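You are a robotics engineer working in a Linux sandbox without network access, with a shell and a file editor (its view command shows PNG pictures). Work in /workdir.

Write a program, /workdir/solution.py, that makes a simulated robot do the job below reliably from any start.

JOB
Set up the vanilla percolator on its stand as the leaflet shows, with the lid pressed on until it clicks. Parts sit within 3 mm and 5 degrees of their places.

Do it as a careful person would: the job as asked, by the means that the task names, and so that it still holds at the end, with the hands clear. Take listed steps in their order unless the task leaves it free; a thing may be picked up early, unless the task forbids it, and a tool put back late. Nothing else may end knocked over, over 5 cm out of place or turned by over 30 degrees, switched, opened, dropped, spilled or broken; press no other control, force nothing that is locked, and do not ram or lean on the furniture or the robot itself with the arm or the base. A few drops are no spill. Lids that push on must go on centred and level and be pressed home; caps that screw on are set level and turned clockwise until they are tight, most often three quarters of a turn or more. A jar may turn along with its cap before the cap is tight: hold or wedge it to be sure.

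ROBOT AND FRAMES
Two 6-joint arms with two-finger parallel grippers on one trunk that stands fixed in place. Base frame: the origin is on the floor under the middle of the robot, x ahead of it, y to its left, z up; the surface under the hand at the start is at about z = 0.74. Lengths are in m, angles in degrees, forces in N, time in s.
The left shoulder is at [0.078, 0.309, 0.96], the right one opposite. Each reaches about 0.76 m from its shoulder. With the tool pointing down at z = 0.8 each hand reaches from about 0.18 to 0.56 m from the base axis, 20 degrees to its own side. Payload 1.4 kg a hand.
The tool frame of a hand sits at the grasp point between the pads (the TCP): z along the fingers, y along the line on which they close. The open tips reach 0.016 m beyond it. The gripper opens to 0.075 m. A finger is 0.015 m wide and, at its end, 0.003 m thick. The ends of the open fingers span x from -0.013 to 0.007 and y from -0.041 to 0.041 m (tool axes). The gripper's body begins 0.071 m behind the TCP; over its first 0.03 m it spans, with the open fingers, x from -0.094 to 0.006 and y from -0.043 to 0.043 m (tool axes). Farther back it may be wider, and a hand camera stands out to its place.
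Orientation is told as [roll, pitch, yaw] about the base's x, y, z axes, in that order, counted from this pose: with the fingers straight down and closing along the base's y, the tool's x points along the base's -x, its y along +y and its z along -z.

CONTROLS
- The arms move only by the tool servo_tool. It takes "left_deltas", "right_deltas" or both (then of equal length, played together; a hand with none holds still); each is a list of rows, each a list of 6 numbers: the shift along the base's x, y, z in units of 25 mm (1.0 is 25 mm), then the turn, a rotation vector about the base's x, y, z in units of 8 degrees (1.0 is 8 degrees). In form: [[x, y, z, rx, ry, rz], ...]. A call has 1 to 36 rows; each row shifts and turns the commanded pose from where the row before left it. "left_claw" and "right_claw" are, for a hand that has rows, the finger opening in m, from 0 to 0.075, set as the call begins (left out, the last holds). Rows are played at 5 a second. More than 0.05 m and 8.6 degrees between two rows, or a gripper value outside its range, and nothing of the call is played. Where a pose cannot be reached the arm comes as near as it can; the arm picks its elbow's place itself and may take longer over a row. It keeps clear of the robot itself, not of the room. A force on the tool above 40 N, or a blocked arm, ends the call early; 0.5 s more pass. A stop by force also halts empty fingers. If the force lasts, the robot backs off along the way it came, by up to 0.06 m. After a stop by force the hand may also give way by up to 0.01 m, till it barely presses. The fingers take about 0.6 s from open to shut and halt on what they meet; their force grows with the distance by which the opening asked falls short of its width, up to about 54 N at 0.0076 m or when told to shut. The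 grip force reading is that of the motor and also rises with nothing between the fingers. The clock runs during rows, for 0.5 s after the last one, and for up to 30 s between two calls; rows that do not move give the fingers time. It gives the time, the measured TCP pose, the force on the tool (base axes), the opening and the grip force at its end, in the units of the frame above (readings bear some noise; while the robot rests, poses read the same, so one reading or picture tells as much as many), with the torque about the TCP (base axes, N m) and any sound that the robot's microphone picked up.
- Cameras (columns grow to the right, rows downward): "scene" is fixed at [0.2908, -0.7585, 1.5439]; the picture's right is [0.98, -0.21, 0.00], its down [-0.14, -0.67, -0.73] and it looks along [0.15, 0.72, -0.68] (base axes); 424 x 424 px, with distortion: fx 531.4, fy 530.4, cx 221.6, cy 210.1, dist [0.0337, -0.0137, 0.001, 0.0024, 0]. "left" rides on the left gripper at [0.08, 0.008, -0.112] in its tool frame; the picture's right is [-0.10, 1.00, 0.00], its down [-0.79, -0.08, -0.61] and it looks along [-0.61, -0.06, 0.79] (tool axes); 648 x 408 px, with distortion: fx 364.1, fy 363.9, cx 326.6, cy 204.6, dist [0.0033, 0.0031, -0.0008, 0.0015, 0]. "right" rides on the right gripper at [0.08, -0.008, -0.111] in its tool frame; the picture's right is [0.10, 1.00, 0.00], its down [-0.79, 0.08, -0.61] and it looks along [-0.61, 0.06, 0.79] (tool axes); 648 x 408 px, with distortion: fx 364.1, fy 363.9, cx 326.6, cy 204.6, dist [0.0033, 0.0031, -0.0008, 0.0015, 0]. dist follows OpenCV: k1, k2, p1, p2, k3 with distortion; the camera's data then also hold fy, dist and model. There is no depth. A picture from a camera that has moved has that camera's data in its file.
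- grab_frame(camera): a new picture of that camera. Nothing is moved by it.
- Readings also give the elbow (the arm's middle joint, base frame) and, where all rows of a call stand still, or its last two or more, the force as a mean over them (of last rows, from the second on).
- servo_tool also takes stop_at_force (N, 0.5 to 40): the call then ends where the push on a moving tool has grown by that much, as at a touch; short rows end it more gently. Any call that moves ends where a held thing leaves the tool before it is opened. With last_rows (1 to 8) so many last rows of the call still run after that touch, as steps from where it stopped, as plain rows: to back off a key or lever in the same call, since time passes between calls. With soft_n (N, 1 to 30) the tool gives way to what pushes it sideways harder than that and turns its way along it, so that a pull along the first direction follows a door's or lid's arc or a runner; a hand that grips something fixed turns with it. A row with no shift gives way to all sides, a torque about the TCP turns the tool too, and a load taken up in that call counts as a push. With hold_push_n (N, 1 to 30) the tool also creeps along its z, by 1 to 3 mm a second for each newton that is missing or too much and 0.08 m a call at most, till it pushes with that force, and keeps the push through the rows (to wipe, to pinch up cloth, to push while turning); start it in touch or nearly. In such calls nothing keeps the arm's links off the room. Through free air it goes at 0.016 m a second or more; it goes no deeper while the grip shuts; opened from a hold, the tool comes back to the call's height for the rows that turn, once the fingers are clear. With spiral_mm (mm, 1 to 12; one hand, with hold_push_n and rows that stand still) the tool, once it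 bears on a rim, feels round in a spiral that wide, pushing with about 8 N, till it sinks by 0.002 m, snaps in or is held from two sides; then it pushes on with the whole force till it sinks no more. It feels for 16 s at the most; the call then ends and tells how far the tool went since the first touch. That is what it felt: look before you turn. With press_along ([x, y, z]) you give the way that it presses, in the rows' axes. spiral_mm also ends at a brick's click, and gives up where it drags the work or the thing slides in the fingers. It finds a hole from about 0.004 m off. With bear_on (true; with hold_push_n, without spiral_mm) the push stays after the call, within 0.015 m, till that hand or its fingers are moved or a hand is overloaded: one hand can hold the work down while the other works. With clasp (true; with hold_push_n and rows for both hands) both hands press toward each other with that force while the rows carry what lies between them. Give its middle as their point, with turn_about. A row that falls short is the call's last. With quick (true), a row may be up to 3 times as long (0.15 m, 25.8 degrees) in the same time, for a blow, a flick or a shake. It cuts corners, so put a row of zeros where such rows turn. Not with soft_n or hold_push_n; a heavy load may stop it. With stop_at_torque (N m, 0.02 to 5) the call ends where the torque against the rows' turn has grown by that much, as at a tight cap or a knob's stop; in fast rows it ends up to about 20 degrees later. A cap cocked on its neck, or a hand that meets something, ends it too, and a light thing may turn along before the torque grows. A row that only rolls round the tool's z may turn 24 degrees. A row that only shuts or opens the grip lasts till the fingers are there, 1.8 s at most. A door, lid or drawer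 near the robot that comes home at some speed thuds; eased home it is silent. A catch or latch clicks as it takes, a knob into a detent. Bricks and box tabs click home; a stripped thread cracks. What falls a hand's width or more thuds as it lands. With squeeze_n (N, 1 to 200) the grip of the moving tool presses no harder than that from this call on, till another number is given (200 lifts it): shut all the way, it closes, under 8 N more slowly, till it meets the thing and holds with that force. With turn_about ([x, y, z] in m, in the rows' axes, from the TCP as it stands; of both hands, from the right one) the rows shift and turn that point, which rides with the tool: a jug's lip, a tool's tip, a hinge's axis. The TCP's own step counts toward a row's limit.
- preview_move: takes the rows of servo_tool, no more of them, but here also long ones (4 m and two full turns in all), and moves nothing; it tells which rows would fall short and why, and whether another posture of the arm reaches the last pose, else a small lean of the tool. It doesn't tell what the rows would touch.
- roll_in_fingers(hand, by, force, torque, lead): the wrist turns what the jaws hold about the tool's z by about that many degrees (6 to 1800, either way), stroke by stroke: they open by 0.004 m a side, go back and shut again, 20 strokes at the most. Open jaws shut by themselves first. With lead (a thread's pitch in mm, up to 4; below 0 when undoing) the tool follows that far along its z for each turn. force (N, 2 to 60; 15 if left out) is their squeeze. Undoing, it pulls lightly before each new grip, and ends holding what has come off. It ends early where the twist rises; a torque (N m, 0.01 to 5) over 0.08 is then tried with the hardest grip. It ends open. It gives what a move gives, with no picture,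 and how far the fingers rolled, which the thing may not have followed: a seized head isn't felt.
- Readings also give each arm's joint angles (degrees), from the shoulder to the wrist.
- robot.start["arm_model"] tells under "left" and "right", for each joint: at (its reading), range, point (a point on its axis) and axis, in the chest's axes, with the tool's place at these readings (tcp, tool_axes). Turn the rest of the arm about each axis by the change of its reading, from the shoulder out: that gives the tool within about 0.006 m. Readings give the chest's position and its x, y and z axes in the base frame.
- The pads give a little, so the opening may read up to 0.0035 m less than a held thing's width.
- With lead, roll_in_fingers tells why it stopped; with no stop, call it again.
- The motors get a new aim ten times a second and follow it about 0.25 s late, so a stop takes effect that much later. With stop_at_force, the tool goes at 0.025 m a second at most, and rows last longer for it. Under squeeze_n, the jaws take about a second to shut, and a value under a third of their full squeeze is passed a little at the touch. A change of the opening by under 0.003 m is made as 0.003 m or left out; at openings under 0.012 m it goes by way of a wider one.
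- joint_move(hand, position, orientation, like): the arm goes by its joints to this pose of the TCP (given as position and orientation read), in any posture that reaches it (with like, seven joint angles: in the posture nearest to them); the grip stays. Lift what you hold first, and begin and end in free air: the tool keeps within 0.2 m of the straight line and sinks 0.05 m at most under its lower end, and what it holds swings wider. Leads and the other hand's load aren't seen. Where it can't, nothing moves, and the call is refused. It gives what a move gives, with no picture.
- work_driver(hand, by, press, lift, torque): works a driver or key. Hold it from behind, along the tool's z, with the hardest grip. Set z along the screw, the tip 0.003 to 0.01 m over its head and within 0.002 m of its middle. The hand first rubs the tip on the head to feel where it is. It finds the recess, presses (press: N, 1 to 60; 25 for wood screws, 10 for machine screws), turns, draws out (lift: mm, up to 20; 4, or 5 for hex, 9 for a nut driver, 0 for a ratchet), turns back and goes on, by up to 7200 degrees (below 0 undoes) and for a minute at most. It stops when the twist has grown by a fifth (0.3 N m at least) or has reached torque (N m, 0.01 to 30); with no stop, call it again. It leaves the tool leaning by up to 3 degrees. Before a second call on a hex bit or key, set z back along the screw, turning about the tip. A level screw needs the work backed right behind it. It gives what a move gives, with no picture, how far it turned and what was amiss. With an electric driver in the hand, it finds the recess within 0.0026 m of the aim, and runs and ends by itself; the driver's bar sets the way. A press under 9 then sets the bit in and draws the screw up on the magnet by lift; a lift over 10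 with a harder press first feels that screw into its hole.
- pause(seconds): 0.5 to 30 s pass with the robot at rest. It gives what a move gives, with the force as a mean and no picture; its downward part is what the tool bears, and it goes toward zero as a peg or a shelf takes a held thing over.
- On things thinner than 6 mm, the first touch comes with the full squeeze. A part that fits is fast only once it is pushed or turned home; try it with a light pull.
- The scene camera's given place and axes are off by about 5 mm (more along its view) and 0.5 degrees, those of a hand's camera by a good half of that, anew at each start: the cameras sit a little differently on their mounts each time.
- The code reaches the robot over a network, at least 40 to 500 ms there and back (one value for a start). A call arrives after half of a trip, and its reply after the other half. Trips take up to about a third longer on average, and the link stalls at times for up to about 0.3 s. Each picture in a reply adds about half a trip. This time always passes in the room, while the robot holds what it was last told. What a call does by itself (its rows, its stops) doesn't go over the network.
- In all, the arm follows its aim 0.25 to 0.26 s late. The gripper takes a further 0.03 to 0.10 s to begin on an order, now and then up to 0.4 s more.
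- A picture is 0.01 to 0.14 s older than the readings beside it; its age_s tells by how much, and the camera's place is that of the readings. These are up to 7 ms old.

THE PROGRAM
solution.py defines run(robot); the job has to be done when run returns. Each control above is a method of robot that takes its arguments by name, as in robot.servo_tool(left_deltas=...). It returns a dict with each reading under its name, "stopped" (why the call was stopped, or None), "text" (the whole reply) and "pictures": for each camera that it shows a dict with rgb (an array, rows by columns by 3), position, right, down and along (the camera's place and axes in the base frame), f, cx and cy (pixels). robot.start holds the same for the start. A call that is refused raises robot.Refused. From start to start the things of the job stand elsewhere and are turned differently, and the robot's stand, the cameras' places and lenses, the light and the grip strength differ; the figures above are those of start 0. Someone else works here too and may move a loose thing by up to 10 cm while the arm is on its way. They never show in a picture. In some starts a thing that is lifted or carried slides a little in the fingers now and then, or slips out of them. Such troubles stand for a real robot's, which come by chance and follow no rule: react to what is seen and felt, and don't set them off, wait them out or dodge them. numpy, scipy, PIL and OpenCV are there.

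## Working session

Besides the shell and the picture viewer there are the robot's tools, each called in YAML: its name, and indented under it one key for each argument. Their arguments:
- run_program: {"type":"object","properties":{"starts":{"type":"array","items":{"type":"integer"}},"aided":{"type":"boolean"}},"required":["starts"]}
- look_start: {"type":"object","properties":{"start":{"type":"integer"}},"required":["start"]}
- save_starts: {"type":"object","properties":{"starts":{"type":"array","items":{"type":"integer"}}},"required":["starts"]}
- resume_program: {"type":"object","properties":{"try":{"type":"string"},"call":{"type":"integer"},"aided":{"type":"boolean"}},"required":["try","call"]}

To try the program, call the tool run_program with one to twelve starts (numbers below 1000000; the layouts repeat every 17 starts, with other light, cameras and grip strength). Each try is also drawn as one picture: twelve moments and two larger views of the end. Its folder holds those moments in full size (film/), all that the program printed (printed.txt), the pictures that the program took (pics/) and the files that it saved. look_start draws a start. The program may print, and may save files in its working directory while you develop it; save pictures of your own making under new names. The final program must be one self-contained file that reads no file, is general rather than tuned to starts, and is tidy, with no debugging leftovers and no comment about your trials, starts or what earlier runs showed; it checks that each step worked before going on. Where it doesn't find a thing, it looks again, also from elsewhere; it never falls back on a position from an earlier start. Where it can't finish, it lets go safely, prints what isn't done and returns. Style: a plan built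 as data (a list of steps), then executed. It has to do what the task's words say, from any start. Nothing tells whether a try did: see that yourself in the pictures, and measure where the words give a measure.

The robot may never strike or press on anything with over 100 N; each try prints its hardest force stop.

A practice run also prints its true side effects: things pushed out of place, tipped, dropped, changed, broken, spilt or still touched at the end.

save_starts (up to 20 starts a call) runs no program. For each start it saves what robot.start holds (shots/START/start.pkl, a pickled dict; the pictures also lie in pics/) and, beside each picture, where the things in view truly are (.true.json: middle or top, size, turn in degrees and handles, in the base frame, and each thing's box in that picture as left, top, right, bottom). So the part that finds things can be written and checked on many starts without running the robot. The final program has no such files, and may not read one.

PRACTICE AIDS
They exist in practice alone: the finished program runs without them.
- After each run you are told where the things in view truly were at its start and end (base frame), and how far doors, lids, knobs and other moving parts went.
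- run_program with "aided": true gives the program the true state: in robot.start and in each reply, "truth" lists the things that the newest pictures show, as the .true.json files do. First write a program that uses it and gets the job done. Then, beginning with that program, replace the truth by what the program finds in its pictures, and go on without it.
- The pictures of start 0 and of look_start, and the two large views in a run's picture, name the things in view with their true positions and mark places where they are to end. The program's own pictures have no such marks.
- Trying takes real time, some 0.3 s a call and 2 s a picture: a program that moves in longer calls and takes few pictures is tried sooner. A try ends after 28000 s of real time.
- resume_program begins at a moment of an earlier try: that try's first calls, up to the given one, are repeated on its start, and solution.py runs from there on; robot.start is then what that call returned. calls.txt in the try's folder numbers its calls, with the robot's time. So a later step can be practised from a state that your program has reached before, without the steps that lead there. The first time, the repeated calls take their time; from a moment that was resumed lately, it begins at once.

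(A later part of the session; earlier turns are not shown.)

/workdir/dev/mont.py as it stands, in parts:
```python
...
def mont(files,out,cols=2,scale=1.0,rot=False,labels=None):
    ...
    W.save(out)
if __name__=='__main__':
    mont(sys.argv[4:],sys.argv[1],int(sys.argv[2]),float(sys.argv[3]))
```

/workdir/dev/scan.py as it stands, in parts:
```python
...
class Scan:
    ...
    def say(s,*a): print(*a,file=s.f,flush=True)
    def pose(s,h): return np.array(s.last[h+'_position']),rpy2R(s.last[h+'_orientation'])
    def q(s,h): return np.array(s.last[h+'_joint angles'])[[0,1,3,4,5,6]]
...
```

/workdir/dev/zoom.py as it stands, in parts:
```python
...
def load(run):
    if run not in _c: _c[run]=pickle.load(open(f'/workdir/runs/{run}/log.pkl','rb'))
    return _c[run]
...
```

View /workdir/pics/m.png

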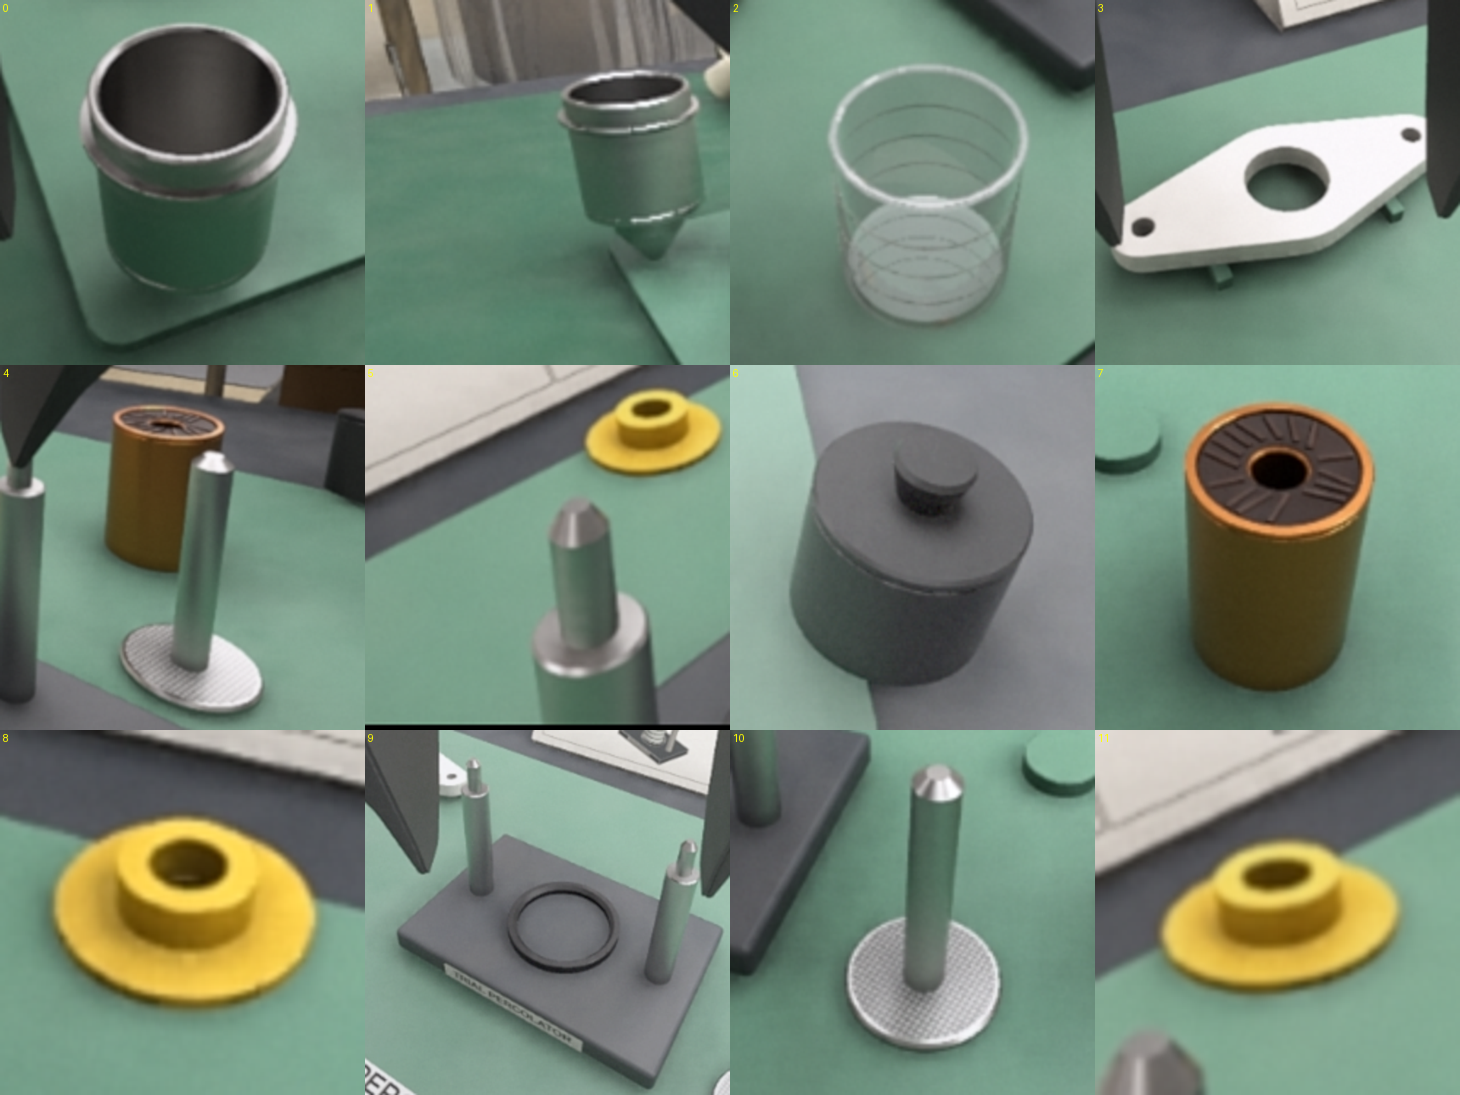

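View /workdir/pics/m2.png

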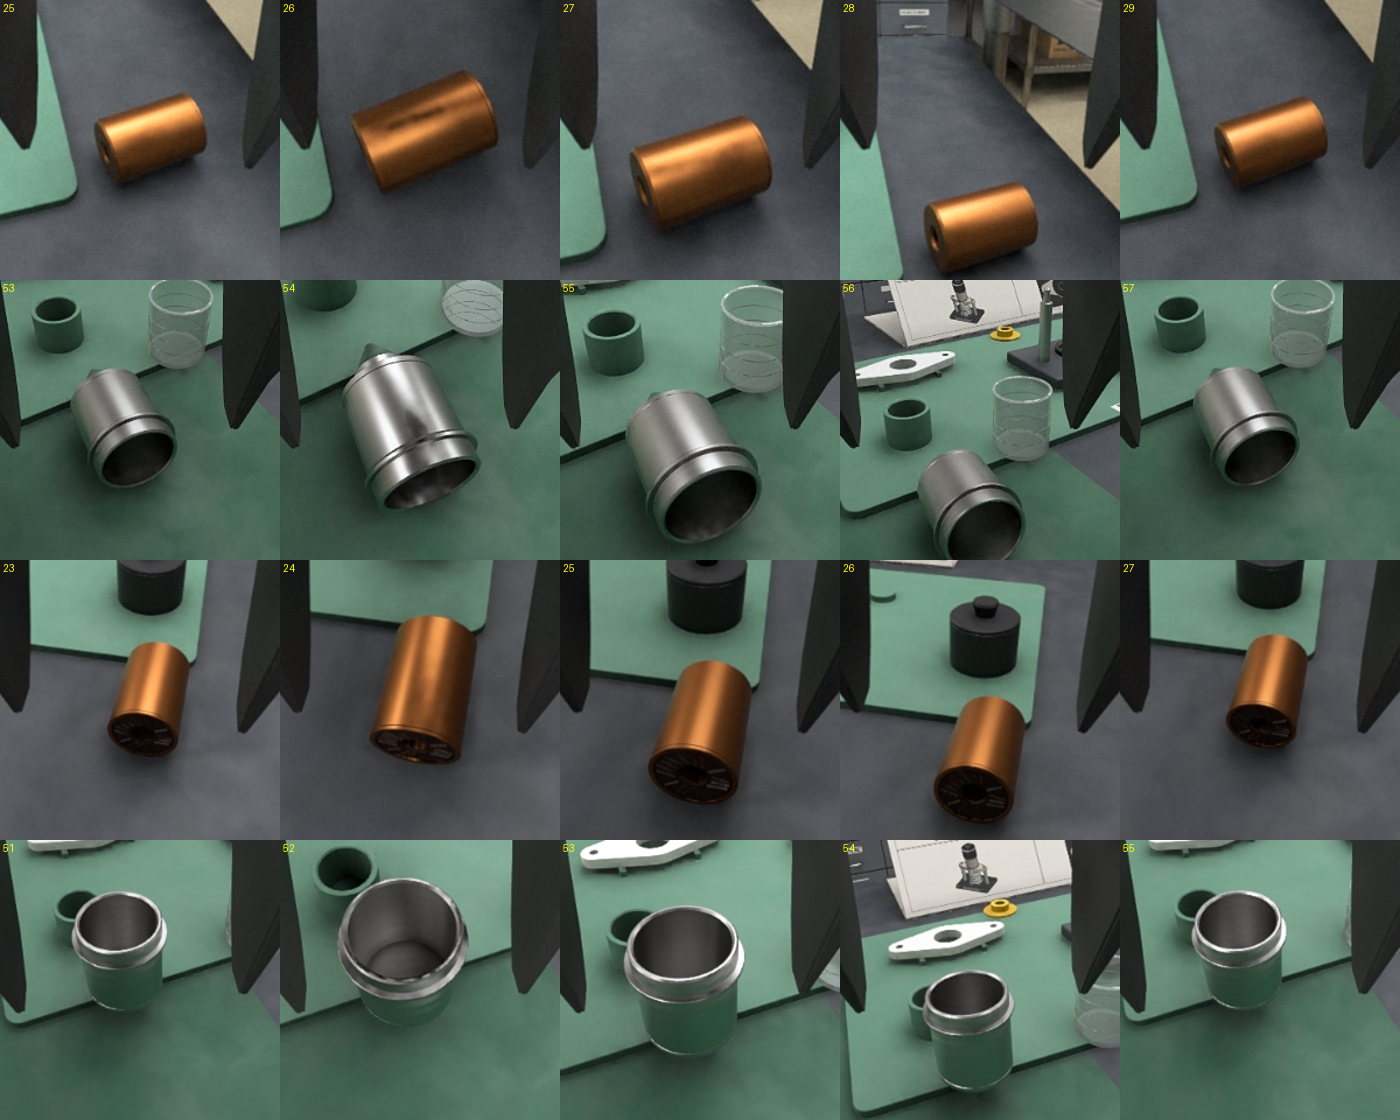

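```bash
cd /workdir; mkdir -p src; cat > src/a_geom.py <<'E'
import math
from dataclasses import dataclass, field

import cv2
import numpy as np
from scipy.spatial.transform import Rotation

MM = 0.001
UP = np.array([0.0, 0.0, 1.0])


# ---------------------------------------------------------------- rigid motions

def unit(v):
    v = np.asarray(v, float)
    return v / np.maximum(np.linalg.norm(v, axis=-1, keepdims=True), 1e-12)


def skew(v):
    return np.array([[0, -v[2], v[1]], [v[2], 0, -v[0]], [-v[1], v[0], 0.0]])


def turn(vector):
    """Rotation matrix of a rotation vector in radians."""
    return cv2.Rodrigues(np.asarray(vector, float))[0]


def turn_vector(matrix):
    return Rotation.from_matrix(matrix).as_rotvec()


def yawed(degrees):
    return turn(UP * math.radians(degrees))


def frame(position=(0, 0, 0), rotation=None):
    pose = np.eye(4)
    pose[:3, 3] = position
    if rotation is not None:
        pose[:3, :3] = rotation
    return pose


def inverse(pose):
    back = pose[:3, :3].T
    return frame(-back @ pose[:3, 3], back)


def apply(pose, points):
    return np.asarray(points, float) @ pose[:3, :3].T + pose[:3, 3]


def shifted(pose, shift):
    return frame(pose[:3, 3] + shift, pose[:3, :3])


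def nudged(pose, twist):
    """The pose after a small shift and turn, both in its own axes."""
    return pose @ frame(twist[:3], turn(twist[3:]))


def twist_between(a, b):
    step = inverse(a) @ b
    return np.r_[step[:3, 3], turn_vector(step[:3, :3])]


def least_turn(a, b):
    """The smallest rotation that takes direction a to direction b."""
    a, b = unit(a), unit(b)
    axis = np.cross(a, b)
    if np.linalg.norm(axis) < 1e-9:
        axis = np.cross(a, np.eye(3)[np.argmin(np.abs(a))])
    return turn(unit(axis) * math.acos(np.clip(a @ b, -1, 1)))


def angle_between(a, b):
    return math.degrees(math.acos(np.clip(unit(a) @ unit(b), -1, 1)))
E
cat > dev/edge0.py <<'E'
"""first edge fitter, with shape parameters, for measuring geometry"""
import sys; sys.path.insert(0,'/workdir/src')
from a_geom import *
import pickle
class Lathe:
    "profile: closed polygon of (r,h,flag) in mm, counter-clockwise (outer wall going up); flag: c circle edge, s silhouette of the following segment"
    def __init__(s,prof,at=(0,0,0),n=48,solid=True):
        s.p=np.array([q[:2] for q in prof],float)*MM; s.f=[q[2] for q in prof]; s.at=np.array(at,float)*MM; s.n=n; s.solid=solid
    def edges(s,eye):
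        e=eye-s.at; P=[];T=[];I=[]; az=math.atan2(e[1],e[0]); d=math.hypot(e[0],e[1])
        for i,((r,h),f) in enumerate(zip(s.p,s.f)):
            if 'c' in f:
                a=az+(np.arange(s.n)+.5)*2*np.pi/s.n; c,sn=np.cos(a),np.sin(a)
                P.append(np.c_[r*c,r*sn,h+0*a]); T.append(np.c_[-sn,c,0*a]); I+= [2*i]*s.n
            if 's' in f:
                r2,h2=s.p[(i+1)%len(s.p)]; k=(r2-r)/(h2-h); c=(r+k*(e[2]-h))/d
                m=10; t=(np.arange(m)+.5)/m
                for sg in(1,-1):
                    a=az+sg*math.acos(np.clip(c,-1,1)); u=np.array([math.cos(a),math.sin(a),0])
                    P.append(np.outer(r+(r2-r)*t,u)+np.outer(h+(h2-h)*t,UP)); T.append(np.tile(unit(u*k+UP)*(abs(c)<.97),(m,1))); I+=[2*i+1]*m
        return np.vstack(P)+s.at,np.vstack(T),np.array(I)
    def hides(s,P,eye):
        if not s.solid: return np.zeros(len(P),bool)
        p=P-s.at; D=unit(eye-P); hid=np.zeros(len(P),bool)
        for (r,h),(r2,h2) in zip(s.p,np.roll(s.p,-1,0)):
            if r==0 and r2==0: continue
            if abs(h2-h)<1e-7:
                t=(h-p[:,2])/np.where(abs(D[:,2])<1e-9,1e-9,D[:,2]); rr=np.hypot(p[:,0]+t*D[:,0],p[:,1]+t*D[:,1])
                hid|=(t>3e-4)&(rr>min(r,r2))&(rr<max(r,r2))
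            else:
                k=(r2-r)/(h2-h); r0=r+k*(p[:,2]-h)
                a=D[:,0]**2+D[:,1]**2-(k*D[:,2])**2; b=p[:,0]*D[:,0]+p[:,1]*D[:,1]-r0*k*D[:,2]; c=p[:,0]**2+p[:,1]**2-r0**2
                disc=b*b-a*c; sq=np.sqrt(np.maximum(disc,0)); a=np.where(abs(a)<1e-9,1e-9,a)
                for t in((-b+sq)/a,(-b-sq)/a):
                    z=p[:,2]+t*D[:,2]; hid|=(disc>1e-8)&(t>6e-4)&(z>min(h,h2))&(z<max(h,h2))
        return hid
class Prism:
    "convex ccw outline (mm) with holes (x,y,r)"
    def __init__(s,out,z0,z1,holes=(),levels=(0,1),per=6,solid=True):
        s.o=np.array(out,float)*MM; s.z=np.array([z0,z1])*MM; s.holes=np.array(holes,float).reshape(-1,3)*MM; s.levels=levels; s.per=per; s.solid=solid
    def edges(s,eye):
        P=[];T=[];I=[]
        for l in s.levels:
            for j,(a,b) in enumerate(zip(s.o,np.roll(s.o,-1,0))):
                m=s.per[j] if hasattr(s.per,'__len__') else s.per
                if not m: continue
                t=(np.arange(m)+.5)/m
                P.append(np.c_[a+np.outer(t,b-a),np.full(m,s.z[l])]); T.append(np.tile(np.r_[unit(b-a),0],(m,1))); I+=[l]*m
            for j,(x,y,r) in enumerate(s.holes):
                n=32 if j==0 else 12; a=np.arange(n)*2*np.pi/n
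                P.append(np.c_[x+r*np.cos(a),y+r*np.sin(a),np.full(n,s.z[l])]); T.append(np.c_[-np.sin(a),np.cos(a),0*a]); I+=[2+l+2*j]*n
        return np.vstack(P),np.vstack(T),np.array(I)
    def hides(s,P,eye):
        hid=np.zeros(len(P),bool)
        if not s.solid: return hid
        D=eye-P; E=unit(np.roll(s.o,-1,0)-s.o); N=np.c_[E[:,1],-E[:,0]]; c=(N*s.o).sum(1)
        for z in np.linspace(*s.z,5):
            t=(z-P[:,2])/D[:,2]; q=P[:,:2]+t[:,None]*D[:,:2]
            ins=(q@N.T-c).max(1)<-1e-4
            for x,y,r in s.holes: ins&=np.hypot(q[:,0]-x,q[:,1]-y)>r+1e-4
            hid|=ins&(t>1e-3)&(t<1)
        return hid
def rrect(x,y,w,l,r,per):
    o=[];n=[]
    for k,(sx,sy) in enumerate([(1,1),(-1,1),(-1,-1),(1,-1)]):
        for j in range(4):
            a=(k+j/3)*np.pi/2; o.append((x+sx*(w/2-r)+r*np.cos(a),y+sy*(l/2-r)+r*np.sin(a))); n.append(per[k%2] if j==3 else per[2])
    return o,n
def all_edges(prims,eye,vis=True):
    E=[p.edges(eye) for p in prims]; P=np.vstack([e[0] for e in E]); T=np.vstack([e[1] for e in E]); I=np.concatenate([e[2]+100*k for k,e in enumerate(E)])
    ok=np.abs(T).sum(1)>0
    if vis:
        for p in prims: ok&=~p.hides(P,eye)
    return P,T,I,ok
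OPEN={'right':[(0,408),(0,335),(60,320),(130,240),(215,140),(240,150),(235,250),(228,325),(325,325),(325,378),(405,378),(402,160),(430,155),(500,240),(600,330),(590,408)],
      'left':[(60,408),(65,325),(150,255),(222,160),(250,160),(255,378),(332,378),(332,325),(425,325),(412,145),(440,143),(520,240),(590,320),(648,335),(648,408)]}
class View:
    def __init__(s,e):
        p=e['pic']; s.e=e; s.hand=e['cam']; s.K=np.array([[p['f'],0,p['cx']],[0,p['fy'],p['cy']],[0,0,1]])
        h,w=p['rgb'].shape[:2]; m=cv2.initUndistortRectifyMap(s.K,np.array(p['dist']),None,s.K,(w,h),cv2.CV_32FC1)
        s.rgb=cv2.remap(p['rgb'],*m,cv2.INTER_CUBIC,borderMode=cv2.BORDER_REPLICATE)
        s.im=cv2.GaussianBlur(np.log(s.rgb.astype(np.float32)+40),(0,0),0.7)
        s.read=frame(p['position'],Rotation.from_matrix(np.c_[p['right'],p['down'],p['along']]).as_matrix()); s.pose=s.read.copy()
        s.free=np.ones((h,w),np.uint8); s.free[:3]=s.free[-3:]=0; s.free[:,:3]=s.free[:,-3:]=0
        if s.hand in OPEN: cv2.fillPoly(s.free,[np.array(OPEN[s.hand])],0)
    def proj(s,C): return C[:,:2]/np.maximum(C[:,2:],1e-3)*[s.K[0,0],s.K[1,1]]+s.K[:2,2]
    def isfree(s,uv):
        h,w=s.free.shape; return s.free[np.clip(uv[:,1],0,h-1).round().astype(int),np.clip(uv[:,0],0,w-1).round().astype(int)]>0
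    def outline(s,prims,pose=np.eye(4),others=()):
        M=inverse(s.pose)@pose; P,T,I,ok=all_edges(prims,inverse(M)[:3,3]); C=apply(M,P); uv=s.proj(C)
        for pr,po in others:
            for p in pr: ok&=~p.hides(apply(inverse(po)@pose,P),apply(inverse(po),s.pose[:3,3]))
        t=unit(s.proj(apply(M,P+T*1e-4))-uv); ok&=(C[:,2]>.02)&s.isfree(uv)
        return P,uv,np.c_[t[:,1],-t[:,0]],I,ok
    def search(s,uv,n,sig):
        L=int(2.5*sig+2); o=np.arange(-L-1,L+1.1,.5); t=np.c_[-n[:,1],n[:,0]]; pr=0
        for k in(-1.5,0,1.5):
            g=(uv[:,None]+k*t[:,None]+o[None,:,None]*n[:,None]).astype(np.float32); pr=pr+cv2.remap(s.im,g[...,0],g[...,1],cv2.INTER_CUBIC,borderMode=cv2.BORDER_REPLICATE)/3
        g=np.linalg.norm(pr[:,2:]-pr[:,:-2],axis=2); o=o[1:-1]
        a,b,c=g[:,:-2],g[:,1:-1],g[:,2:]; o=o[1:-1]; pk=(b>a)&(b>=c)
        sc=pk*b/(b+.08)*np.exp(-.5*(o/sig)**2); j=sc.argmax(1); i=np.arange(len(uv))
        off=o[j]+.25*(a[i,j]-c[i,j])/np.minimum(a[i,j]-2*b[i,j]+c[i,j],-1e-9)
        b=b[i,j]; return off,pk[i,j]*b*b/(b*b+.04**2)
    def maps(s,blur):
        gx=cv2.Sobel(s.im,cv2.CV_32F,1,0,scale=1/8); gy=cv2.Sobel(s.im,cv2.CV_32F,0,1,scale=1/8)
        xx=(gx*gx).sum(2); yy=(gy*gy).sum(2); xy=(gx*gy).sum(2); m=np.sqrt(xx+yy); th=.5*np.arctan2(2*xy,xx-yy); w=m*m/(m*m+.05**2)*s.free
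        return np.array([cv2.GaussianBlur((w*(np.cos(th-k*np.pi/12)**8-.27)).astype(np.float32),(0,0),blur) for k in range(12)])
    def draw(s,items,scale=2,box=None,gamma=.7):
        im=(255*(s.rgb/255.)**gamma).astype(np.uint8); im=cv2.resize(im,None,fx=scale,fy=scale,interpolation=cv2.INTER_CUBIC)
        for pr,po in items:
            _,uv,n,I,ok=s.outline(pr,po)
            for u in uv[ok]: cv2.circle(im,tuple(((u+.5)*scale-.5).round().astype(int)),1,(255,0,0),-1)
        if box is not None:
            x,y,r=box; im=cv2.getRectSubPix(im,(2*r*scale,2*r*scale),(x*scale,y*scale))
        return im[::-1,::-1] if s.hand!='scene' else im
def jac(v,M,P,n):
    "d(residual)/d(twist in camera axes of the model)"
    C=apply(M,P); f=v.K[0,0]; g=np.c_[n*f/C[:,2:],-(n*C[:,:2]).sum(1)*f/C[:,2]**2]
    return g,C
def fit_cam(v,prims,pose,sigs,prior=(.02,.1)):
    for sig in sigs:
        P,uv,n,I,ok=v.outline(prims,pose); P,uv,n=P[ok],uv[ok],n[ok]
        if len(P)<10: return 0,0,None
        off,w=v.search(uv,n,sig); g,C=jac(v,inverse(v.pose)@pose,P,n); J=-np.c_[g,np.cross(C,g)]
        x=np.zeros(6); W0=np.diag(1/np.repeat(prior,3)**2)*4; d0=twist_between(v.read,v.pose)
        for it in range(6):
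            r=off-J@x; ww=w/(1+(r/(.5*sig))**2)**2; H=J.T@(J*ww[:,None]); x=np.linalg.solve(H+W0,J.T@(ww*off)-W0@d0)
        v.pose=nudged(v.pose,x)
    return (w*(abs(off)<1)).mean(),len(P),H
def coarse_cam(v,prims,pose,R=50):
    M=v.maps(2.0); best=(-1,); base=v.read; h,w=v.free.shape
    for a in np.radians(np.arange(-6,6.1,2)):
      for b in np.radians(np.arange(-6,6.1,2)):
        for c in np.radians(np.arange(-6,6.1,1.5)):
            v.pose=nudged(base,np.r_[0,0,0,a,b,c])
            if not hasattr(v,'_e'): v._e=all_edges(prims,apply(inverse(pose),v.pose[:3,3]))
            P,T,I,ok=v._e; Mx=inverse(v.pose)@pose; C=apply(Mx,P[ok]); uv=v.proj(C); t=v.proj(apply(Mx,P[ok]+T[ok]*1e-4))-uv
            k=np.round(np.arctan2(-t[:,0],t[:,1])/np.pi*12).astype(int)%12; g=(C[:,2]>.02)&(uv>8).all(1)&(uv<[w-9,h-9]).all(1)
            o=np.arange(-6,7,2); u=uv[g].round().astype(int)
            sc=M[k[g][:,None,None],u[:,1,None,None]+o[None,:,None],u[:,0,None,None]+o[None,None,:]].sum(0)
            j=np.unravel_index(sc.argmax(),sc.shape)
            if sc.max()>best[0]: best=(sc.max(),nudged(v.pose,np.r_[0,0,0,o[j[0]]/364,-o[j[1]]/364,0]))
    del v._e; v.pose=best[1]
def rig(g):
    "stand and board; origin under the stand's middle on the board's top"
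    o,n=rrect(20,0,280,640,g['br'],(30,60,1)); o2,n2=rrect(0,0,g['bw'],g['bl'],3,(12,18,0)); o3,n3=rrect(0,0,g['bw2'],g['bl2'],3,(12,18,0))
    post=[(0,g['bh'],''),(g['pr'],g['bh'],'cs'),(g['pr'],g['ph'],'c'),(g['nr'],g['ph'],'s'),(g['nr'],g['nh'],'c'),(g['tr'],g['th'],'c'),(0,g['th'],'')]
    return [Prism(o,-8,0,per=n,levels=(1,)),Prism(o2,0,g['bh2'],per=n2,levels=(1,)),Prism(o3,g['bz'],g['bh']-2,per=n3,levels=(0,)),
      Lathe([(g['ri'],g['bh'],'c'),(g['ro'],g['bh'],'c'),(g['ro'],g['rh'],'c'),(g['ri'],g['rh'],'c')],n=40),
      Lathe(post,(0,g['py'],0),12),Lathe(post,(0,-g['py'],0),12)]
G0=dict(br=12,bw=100,bl=150,bw2=100,bl2=150,bz=0,bh2=12,bh=12,pr=7,ph=85,nr=4,nh=99,tr=2,th=103,ri=24,ro=28,rh=16,py=55)
def stand_pose(L):
    for e in L:
        for t in e['truth'] or []:
            if 'bridge' in t['name']: return frame(np.array([t['centre'][0]-.08,t['centre'][1]-.2,.748]))
E
python3 - <<'E'
import sys,time; sys.path.insert(0,'dev')
from edge0 import *; from zoom import *
np.set_printoptions(precision=1,suppress=True,linewidth=200)
L=load('005_start15'); S=stand_pose(L); pr=rig(G0); out=[]
for i in [6,10,37,39]:
    v=View(L[i]); t=time.time(); coarse_cam(v,pr,S); r=fit_cam(v,pr,S,[6,5,4,3,3,2,2,1.5,1.5,1]); d=twist_between(v.read,v.pose)
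    print(i,r[:2],d[:3]*1e3,np.degrees(d[3:]),time.time()-t); out.append(v.draw([(pr,S)],2)[100:816,250:1000])
mont(out,'pics/m.png',2)
E
```

```text
6 (np.float32(0.7103927), 443) [ 3.3 -3.6  1. ] [ 0.1 -1.3 -1.4] 0.42377543449401855
10 (np.float32(0.64988536), 401) [ 2.8 -4.6 -0.1] [ 0.2 -1.2 -1.4] 0.41237497329711914
37 (np.float32(0.6175216), 429) [9.  5.8 1. ] [4.3 1.3 0.3] 0.37933993339538574
39 (np.float32(0.6273343), 444) [ 9.4 -4.8  1.9] [ 3.5 -0.4 -0.3] 0.3726997375488281
```

View /workdir/pics/m.png

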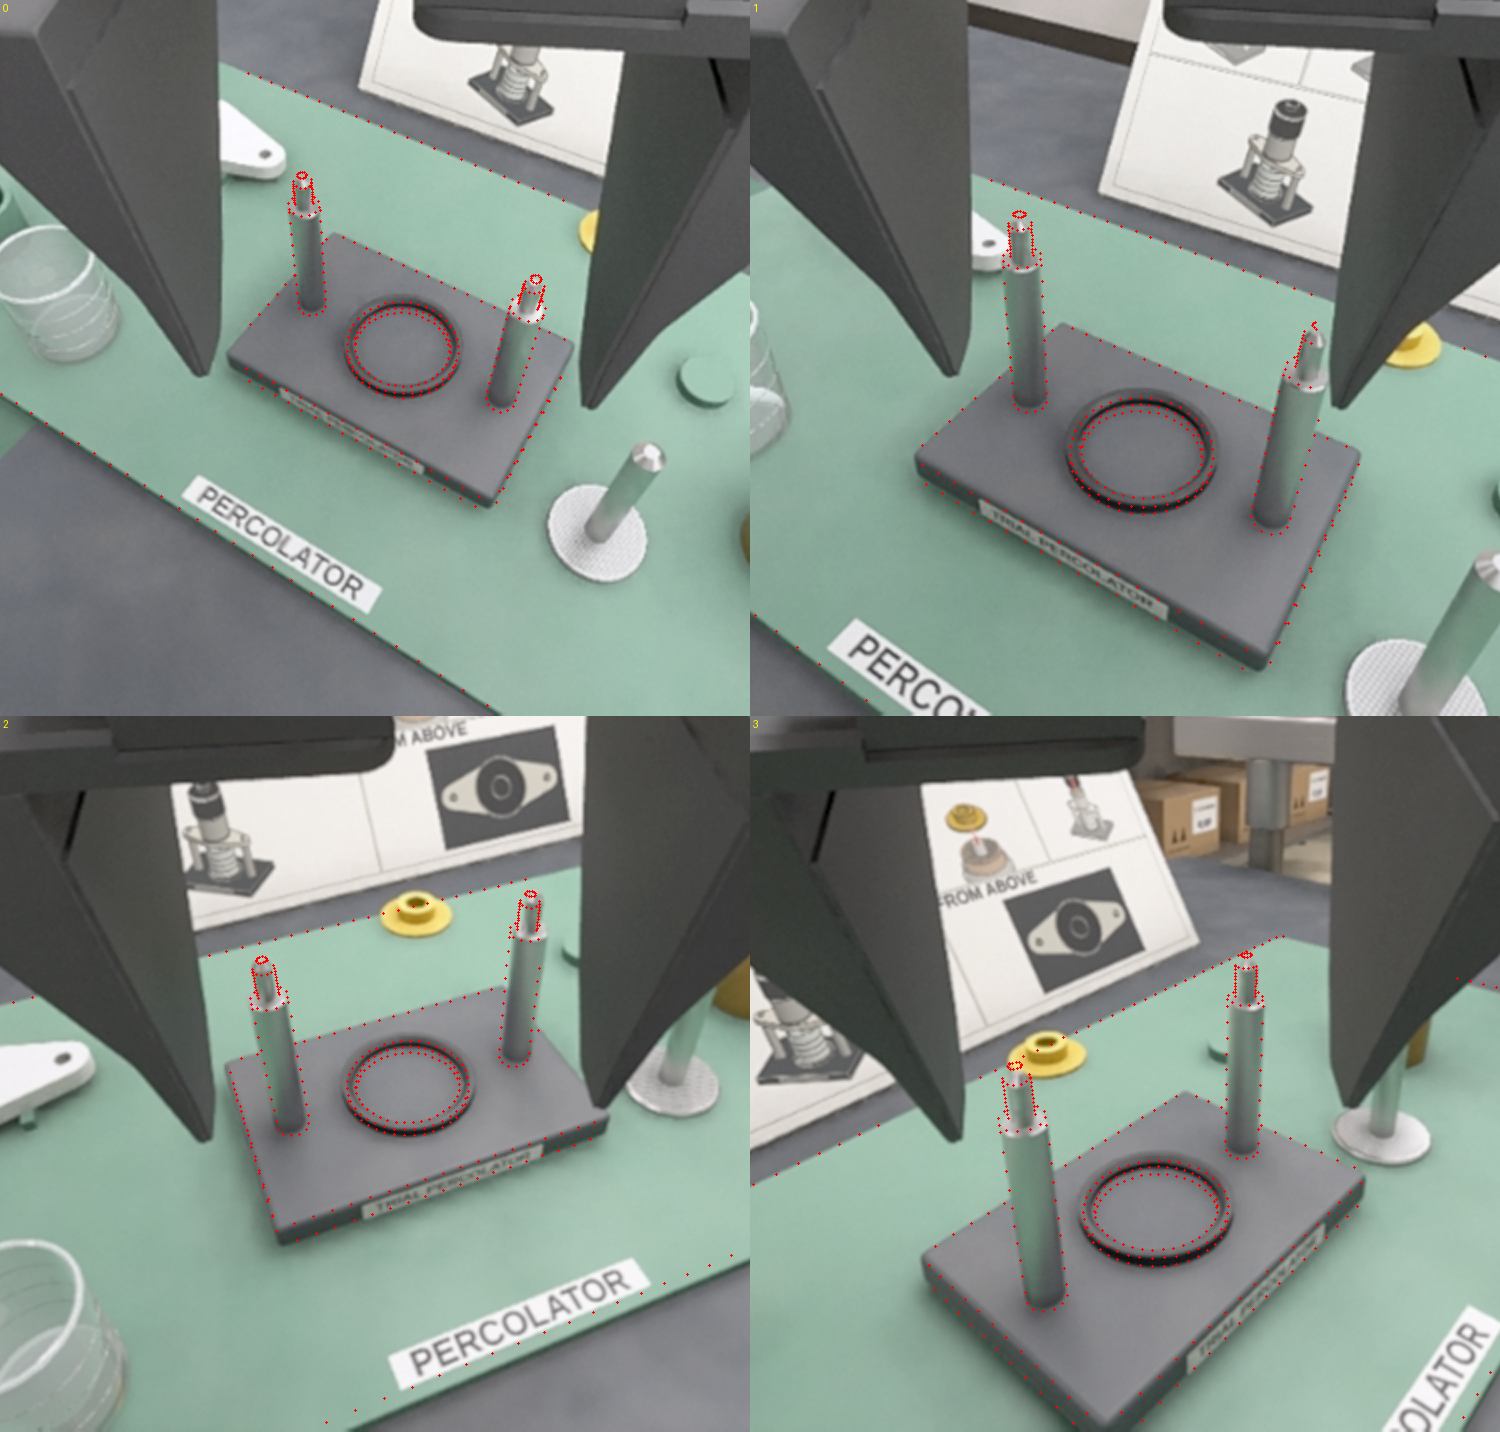

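```bash
cd /workdir; cat > dev/sfm.py <<'E'
from edge0 import *
import scipy.sparse as sp, scipy.sparse.linalg as spl
def sfm(L,verbose=True):
    idx=[i for i,e in enumerate(L) if e['cam']!='scene']; V={i:View(L[i]) for i in idx}
    sift=cv2.SIFT_create(2500,contrastThreshold=0.015); F={}
    for i,v in V.items():
        g=cv2.cvtColor(v.rgb,cv2.COLOR_RGB2GRAY); g=(255*(g/255.)**.7).astype(np.uint8)
        m=cv2.erode(v.free,np.ones((13,13),np.uint8)); k,d=sift.detectAndCompute(g,m)
        d=np.sqrt(d/d.sum(1,keepdims=True)).astype(np.float32); uv=np.array([p.pt for p in k])-0.25
        F[i]=((uv-v.K[:2,2])/[v.K[0,0],v.K[1,1]],d)
    par={}
    def find(a):
        while par.setdefault(a,a)!=a: par[a]=par[par[a]]; a=par[a]
        return a
    for i in idx:
        for j in idx:
            if j<=i or angle_between(V[i].read[:3,2],V[j].read[:3,2])>60: continue
            S=F[i][1]@F[j][1].T; b=S.argmax(1); s1=S.max(1); s2=np.partition(S,-2,axis=1)[:,-2]
            ok=((1-s1)<0.5*(1-s2))&(S.argmax(0)[b]==np.arange(len(b))); a=np.nonzero(ok)[0]; b=b[ok]
            if len(a)<12: continue
            E,m=cv2.findEssentialMat(F[i][0][a],F[j][0][b],np.eye(3),cv2.RANSAC,0.999,1.0/364)
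            if m is None or m.sum()<12: continue
            for x,y in zip(a[m[:,0]>0],b[m[:,0]>0]): par[find((i,x))]=find((j,y))
    tr={}
    for a in list(par): tr.setdefault(find(a),[]).append(a)
    tr=[t for t in tr.values() if len(t)>=3 and len({a[0] for a in t})==len(t)]
    ci=np.array([idx.index(a[0]) for t in tr for a in t]); pi=np.array([k for k,t in enumerate(tr) for a in t]); ob=np.array([F[a[0]][0][a[1]] for t in tr for a in t])
    poses=np.array([V[i].read for i in idx]); read=poses.copy()
    # points: anchor origin + direction + inverse depth
    O=np.array([V[t[0][0]].read[:3,3] for t in tr]); B=np.array([V[t[0][0]].read[:3,:3] for t in tr]); X=np.array([np.r_[F[t[0][0]][0][t[0][1]],2.0] for t in tr])
    nc=len(idx)
    for it,sig in enumerate([60,60,40,30,20,15,10,8,6,4,3,2,2,1.5,1,1,1,.7,.7,.7,.7,.7]):
        R=poses[ci,:3,:3]; t=poses[ci,:3,3]; rho=X[pi,2:]
        W=np.einsum('nij,nj->ni',B[pi],np.c_[X[pi,:2],np.ones(len(pi))])+rho*(O[pi]-t); C=np.einsum('nji,nj->ni',R,W); C[:,2]=np.maximum(C[:,2],.05)
        r=(ob-C[:,:2]/C[:,2:])*364; D=np.zeros((len(pi),2,3)); D[:,0,0]=D[:,1,1]=364/C[:,2]; D[:,:,2]=-364*C[:,:2]/C[:,2:]**2
        Jc=np.concatenate([-D*rho[:,:,None],np.cross(D,C[:,None])],2)
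        Jp=D@np.transpose(R,(0,2,1))@np.concatenate([B[pi][:,:,:2],(O[pi]-t)[:,:,None]],2)
        e=np.linalg.norm(r,axis=1); w=np.sqrt(1/(1+(e/sig)**2)**(1 if sig>2 else 2))/max(sig*.4,.3)
        rows=np.repeat(np.arange(2*len(pi)),9); cols=np.repeat(np.c_[ci[:,None]*6+np.arange(6),nc*6+pi[:,None]*3+np.arange(3)][:,None],2,1).ravel()
        J=sp.csr_matrix(((np.concatenate([Jc,Jp],2)*w[:,None,None]).ravel(),(rows,cols)),shape=(2*len(pi),nc*6+len(tr)*3))
        pw=np.r_[np.tile(1/np.repeat([.01,.07],3)**2,nc),np.tile([1,1,.3],len(tr))]; d0=np.r_[np.concatenate([twist_between(a,b) for a,b in zip(read,poses)]),np.zeros(3*len(tr))]
        H=(J.T@J+sp.diags(pw)).tocsc(); g=J.T@(r*w[:,None]).ravel()-pw*d0
        n=nc*6; Hpp=H[n:,n:].tobsr((3,3)); Hi=sp.bsr_matrix((np.linalg.inv(Hpp.data),Hpp.indices,Hpp.indptr)).tocsr(); Hcp=H[:n,n:].tocsr()
        Sx=H[:n,:n].toarray()-(Hcp@Hi@Hcp.T).toarray(); dc=np.linalg.solve(Sx,g[:n]-Hcp@(Hi@g[n:])); dp=Hi@(g[n:]-Hcp.T@dc)
        poses=np.array([nudged(p,d) for p,d in zip(poses,dc.reshape(-1,6))]); X+=dp.reshape(-1,3); X[:,2]=np.clip(X[:,2],0.01,15)
    cnt=np.bincount(ci[e<1],minlength=nc)
    if verbose: print('tracks',len(tr),'inl',(e<1).mean().round(2),'med',np.median(e).round(2),'counts',cnt)
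    good=np.bincount(pi[e<1],minlength=len(tr))>=3
    pts=O+np.einsum('nij,nj->ni',B,np.c_[X[:,:2],np.ones(len(X))])/X[:,2:]
    return {i:(poses[k],cnt[k]) for k,i in enumerate(idx)},pts[good]
if __name__=='__main__':
    from zoom import load
    np.set_printoptions(precision=1,suppress=True,linewidth=200)
    for run in sys.argv[1:]:
        L=load(run); res=sfm(L); pickle.dump(res,open(f'/workdir/runs/{run}/sfm.pkl','wb'))
E
cd dev; time python3 sfm.py 005_start15 005_start4 005_start2; python3 - <<'E'
from edge0 import *; from zoom import *
np.set_printoptions(precision=1,suppress=True,linewidth=200)
L=load('005_start15'); P,pts=pickle.load(open('/workdir/runs/005_start15/sfm.pkl','rb'))
for i,(p,c) in list(P.items())[::2]:
    v=View(L[i]); print(i,L[i]['cam'],c,(p[:3,3]-v.read[:3,3])*1e3,np.degrees(twist_between(v.read,p)[3:]),L[i]['last'][v.hand+'_joint angles'])
E
```

```text
tracks 1390 inl 0.83 med 0.22 counts [ 10   6  22   8  84  82 108 128 106 110 180 144 109 300 299 268 237 189 132 105  87 138 164  90  81  33  73  84  21   0  29  35  20  60  54  74 125 112 146 151 107 196 215 204 142 136  94  34  29
  64  86  34  63  30  59  61  64  29   8  56  25]
tracks 1407 inl 0.82 med 0.22 counts [ 15  53  10  13  96  85 115 142 123 133 243 182 129 345 350 247 302 273 144  88  36  92 149  90  23   0  15  49  27  43  22  77  47 123  16  64  91  86 118  69  82 155 154 140 119 111  83  53   0
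  43  67  52  23  14  19  44  29  29  16  37  31]
tracks 1351 inl 0.81 med 0.22 counts [ 34  44  22   7  68 131 111 113 200 157 125 340 364 297 283 195 102  58  12  25  78  54  33   0  31  27  31  43   0  12  47  48  64  60 109 101 128  78 120 175 182 159 129 134 104  36  10  37  58
  41  70  31  44  61  76  44  38  56  37]
1 left 10 [-3.3 -4.6 -4.6] [ 0.2 -2.2 -2.9] [-21.9, 5.7, 0.0, 100.9, 73.5, 90.7, -21.8]
3 right 22 [-1.4 -0.4 -0.1] [-0.6 -0.  -1.4] [-25.0, 1.7, 0.0, 104.8, 73.4, 90.2, -25.1]
5 right 84 [-3.3 -3.2 -3.1] [-1.  -0.2 -1.7] [10.7, 0.9, 0.0, 107.4, 62.0, 90.0, 0.7]
7 right 108 [-4.3 -0.8  0.9] [-0.5 -1.  -2.3] [25.0, 44.1, 0.0, 58.9, 77.1, 90.1, 0.4]
9 right 106 [-2.8  0.5  3.1] [ 0.7 -0.4 -2.4] [16.7, 21.5, 0.0, 93.2, 52.7, 82.0, -32.2]
11 right 180 [-3.  -3.1 -0.3] [-0.5 -0.2 -2.1] [25.0, 13.4, 0.0, 109.7, 27.1, 90.0, 0.1]
13 right 109 [-4.2 -4.9 -3.9] [-1.5  0.1 -1.9] [37.0, 3.9, 0.0, 112.4, 37.4, 105.2, 28.5]
15 right 299 [-5.1 -1.2  0.6] [-0.5  0.3 -1.9] [25.2, 18.8, 0.0, 103.9, 12.3, 90.1, 0.2]
17 right 237 [-4.3 -0.9  1.3] [-0.4  0.3 -1.9] [24.8, 26.5, 0.0, 100.1, 13.1, 89.7, -0.2]
19 right 132 [-4.4 -2.4 -0.5] [-0.6 -0.7 -2.2] [25.0, 23.0, 0.0, 86.0, 60.9, 90.0, 0.0]
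21 right 87 [-4.7  0.5 -0.2] [-1.8 -0.7 -2.2] [12.4, 51.6, 0.0, 59.5, 78.7, 90.1, 0.3]
23 right 164 [-2.2 -2.2 -1.4] [-0.8  0.2 -1.8] [12.2, 1.2, 0.0, 119.9, 34.3, 89.9, 0.3]
25 right 81 [-2.1  0.2 -0.1] [-1.  -0.  -1.7] [1.8, 26.4, 0.0, 90.4, 57.9, 90.2, 0.1]
27 right 73 [-1.3 -1.2  0.1] [-0.8  0.1 -1.3] [1.9, 7.6, 0.0, 115.4, 32.3, 90.2, 0.2]
29 right 21 [-1.8  3.4  2. ] [-0.9 -0.1 -1.3] [-18.4, 16.2, 0.0, 107.0, 52.1, 90.2, 0.3]
31 right 29 [-0.5  3.9  6.3] [-0.3 -0.  -1.1] [-18.5, 24.0, 0.0, 104.8, 41.8, 90.0, 0.1]
33 right 20 [-0.8  1.9  4.2] [-0.6  0.1 -1.3] [-18.4, 15.5, 0.0, 107.4, 51.8, 90.1, 0.2]
35 left 54 [-1.9 -4.1  1. ] [ 2.  -0.  -1.9] [10.8, 0.6, 0.0, 107.6, 61.9, 90.1, 0.6]
37 left 125 [ 8.9  5.3 -2.2] [2.8 1.6 0.1] [47.5, 46.7, 0.0, 52.7, 67.7, 97.4, 30.7]
39 left 146 [ 5.3  3.6 -1.7] [ 2.9  0.3 -0.3] [41.1, 35.0, 0.0, 78.9, 36.6, 90.4, 0.3]
41 left 107 [ 0.  -0.3 -1.6] [ 1.9  0.1 -1.4] [31.9, 25.0, 0.0, 85.5, 42.7, 76.2, -25.5]
43 left 215 [ 6.7  7.9 -2.6] [3.  0.2 0.2] [40.8, 40.7, 0.0, 70.1, 23.7, 89.9, -0.3]
45 left 142 [ 7.4  8.2 -1.8] [3.  0.3 0. ] [40.9, 49.8, 0.0, 61.3, 28.6, 90.0, 0.0]
47 left 94 [ 4.5  3.1 -1.4] [ 2.6  0.6 -1.3] [40.9, 52.2, 0.0, 38.0, 79.5, 89.9, 0.0]
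49 left 29 [ 4.2  1.  -3.5] [ 1.2  0.1 -2.1] [31.6, 58.8, 0.0, 48.6, 82.3, 89.9, 0.2]
51 left 86 [ 2.4 -0.6 -0.7] [ 2.5  0.3 -0.7] [31.9, 5.8, 0.0, 118.6, 31.0, 90.4, 0.5]
53 left 63 [ 1.1 -4.5  0.8] [ 2.  -0.  -1.8] [17.7, 7.0, 0.0, 113.6, 54.5, 90.1, 0.5]
55 left 59 [ 0.2 -2.8  0.6] [ 1.9  0.1 -1.7] [17.6, 14.6, 0.0, 112.8, 42.9, 90.2, 0.5]
57 left 64 [ 0.5 -4.7  0.5] [ 1.9  0.  -1.8] [17.6, 6.4, 0.0, 114.1, 54.4, 90.1, 0.4]
59 left 8 [-2.8  5.2  5.3] [ 2.5  0.6 -1.3] [19.6, 67.5, 0.0, 30.9, 71.0, 90.1, 0.1]
61 left 25 [-2.  -1.   5.6] [ 2.2  1.1 -1.8] [19.7, 56.4, 0.0, 45.5, 73.5, 90.1, 0.1]
real	0m35.283s
user	0m59.131s
sys	0m2.954s
```

```bash
cd /workdir/dev; python3 - <<'E'
s=open('sfm.py').read()
s=s.replace("return {i:(poses[k],cnt[k]) for k,i in enumerate(idx)},pts[good]","return {i:(poses[k],cnt[k]) for k,i in enumerate(idx)},pts[good],Sx-np.diag(pw[:n]),-(pw*d0)[:n]")
open('sfm.py','w').write(s)
E
python3 sfm.py 005_start15 005_start4 005_start2 >/dev/null
cat > calib.py <<'E'
from edge0 import *; from zoom import *
np.set_printoptions(precision=1,suppress=True,linewidth=200)
def rig(g):
    o,n=rrect(20,0,280,640,g['br'],(30,60,1)); o2,n2=rrect(0,0,100-2*g['be'],150-2*g['be'],3,(12,18,0)); o3,n3=rrect(0,0,100-2*g['be2'],150-2*g['be2'],3,(12,18,0))
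    post=[(0,g['bh'],''),(g['pr'],g['bh'],'s'),(g['pr'],g['ph'],'c'),(g['nr'],g['ph'],'s'),(g['nr'],g['nh'],'c'),(g['tr'],g['th'],'c'),(0,g['th'],'')]
    lab=[(g['lx']+a*g['lw'],g['ly']+b*g['ll']) for a,b in[(1,1),(-1,1),(-1,-1),(1,-1)]]
    return [Prism(o,-8,0,per=n,levels=(0,1)),Prism(o2,0,g['bh2'],per=n2,levels=(1,)),Prism(o3,g['bz'],g['bh2']-1,per=n3,levels=(0,)),
      Lathe([(g['ri'],g['bh'],'c'),(g['ro'],g['bh'],'c'),(g['ro'],g['rh'],'c'),(g['ri'],g['rh'],'c')],n=40),
      Lathe(post,(0,g['py'],0),12),Lathe(post,(0,-g['py'],0),12),Prism(lab,0,.3,per=(3,10,3,10),levels=(1,),solid=False)]
G0=dict(br=12,be=0,be2=0,bz=0,bh2=12,bh=12,pr=6.5,ph=85,nr=3.5,nh=99,tr=1.5,th=103,ri=25,ro=29,rh=16,py=55,lx=-105,ly=0,lw=9,ll=44)
def joint(L,sf,G,rigf,S,sigs,free=True,V=None):
    P,pts,H0,g0=sf; idx=list(P); V=V or {i:View(L[i]) for i in idx}; base=[P[i][0] for i in idx]; nc=len(idx); keys=list(G); nk=len(keys)
    if not hasattr(V[idx[0]],'done'):
        for i,b in zip(idx,base): V[i].pose=b.copy(); V[i].done=1
    for sig in sigs:
        H=np.zeros((6*nc+nk,)*2); g=np.zeros(6*nc+nk); pr=rigf(G); dpr=[rigf({**G,k:G[k]+.1}) for k in keys] if free else []; tot=[]
        for a,i in enumerate(idx):
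            v=V[i]; Pp,uv,n,I,ok=v.outline(pr,S)
            if ok.sum()<20: continue
            M=inverse(v.pose)@S; eye=inverse(M)[:3,3]; off,w=v.search(uv[ok],n[ok],sig); gg,C=jac(v,M,Pp[ok],n[ok]); J=np.zeros((ok.sum(),6+nk)); J[:,:6]=-np.c_[gg,np.cross(C,gg)]
            for k,d in enumerate(dpr): J[:,6+k]=(((all_edges(d,eye,False)[0]-Pp)[ok]@M[:3,:3].T)*gg).sum(1)/.1
            w=w/(1+(off/sig)**2)**2/max(sig*.5,.5)**2; sel=np.r_[6*a:6*a+6,6*nc:6*nc+nk]; H[np.ix_(sel,sel)]+=J.T@(J*w[:,None]); g[sel]+=J.T@(w*off); tot.append(off); v.res=(I[ok],off,w)
        d0=np.concatenate([twist_between(b,V[i].pose) for i,b in zip(idx,base)]); d1=np.concatenate([twist_between(V[i].read,V[i].pose) for i in idx]); pw=np.tile(1/np.repeat([.02,.15],3)**2,nc)
        H[:6*nc,:6*nc]+=H0+np.diag(pw); g[:6*nc]+=-H0@d0-pw*d1; H[6*nc:,6*nc:]+=np.eye(nk)*.5
        x=np.linalg.solve(H,g)
        for a,i in enumerate(idx): V[i].pose=nudged(V[i].pose,x[6*a:6*a+6])
        G={k:G[k]+x[6*nc+j] for j,k in enumerate(keys)}
    tot=np.concatenate(tot); print('inl',(abs(tot)<.7).mean().round(2),'med',np.median(abs(tot)).round(2))
    return V,G
if __name__=='__main__':
  for run in sys.argv[1:]:
    L=load(run); sf=pickle.load(open(f'/workdir/runs/{run}/sfm.pkl','rb')); S=stand_pose(L)
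    V,G=joint(L,sf,G0,rig,S,[14,12,10,10,8,8,6,6,5,5,4,4,3,3],False)
    V,G=joint(L,sf,G,rig,S,[3,3,2,2,2,1.5,1.5,1.5,1,1,1,1],True,V)
    print({k:round(float(v),2) for k,v in G.items()})
    pickle.dump({i:v.pose for i,v in V.items()},open(f'/workdir/runs/{run}/poses.pkl','wb'))
    mont([V[i].draw([(rig(G),S)],2)[100:816,250:1000] for i in [8,18,39,46]],f'/workdir/pics/m_{run}.png',2)
E
time python3 calib.py 005_start15 005_start4 005_start2
```

```text
inl 0.52 med 0.65
inl 0.82 med 0.26
{'br': 11.22, 'be': 0.75, 'be2': 1.74, 'bz': -0.79, 'bh2': 15.18, 'bh': 16.34, 'pr': 6.87, 'ph': 85.49, 'nr': 3.34, 'nh': 100.19, 'tr': 1.56, 'th': 103.27, 'ri': 25.18, 'ro': 29.48, 'rh': 16.34, 'py': 55.07, 'lx': -108.0, 'ly': 0.4, 'lw': 5.29, 'll': 42.37}
inl 0.52 med 0.66
inl 0.81 med 0.24
{'br': 11.26, 'be': 0.67, 'be2': 1.59, 'bz': -0.36, 'bh2': 15.1, 'bh': 16.35, 'pr': 6.89, 'ph': 85.41, 'nr': 3.37, 'nh': 100.17, 'tr': 1.5, 'th': 103.2, 'ri': 25.03, 'ro': 29.66, 'rh': 16.35, 'py': 55.1, 'lx': -107.98, 'ly': 0.4, 'lw': 5.28, 'll': 42.44}
inl 0.5 med 0.71
inl 0.8 med 0.26
{'br': 11.23, 'be': 0.61, 'be2': 0.35, 'bz': 3.41, 'bh2': 15.06, 'bh': 16.46, 'pr': 6.89, 'ph': 85.42, 'nr': 3.34, 'nh': 100.13, 'tr': 1.45, 'th': 103.23, 'ri': 25.0, 'ro': 29.69, 'rh': 16.46, 'py': 55.09, 'lx': -107.95, 'ly': 0.29, 'lw': 5.29, 'll': 42.44}
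real	1m37.278s
user	1m37.551s
sys	0m0.408s
```

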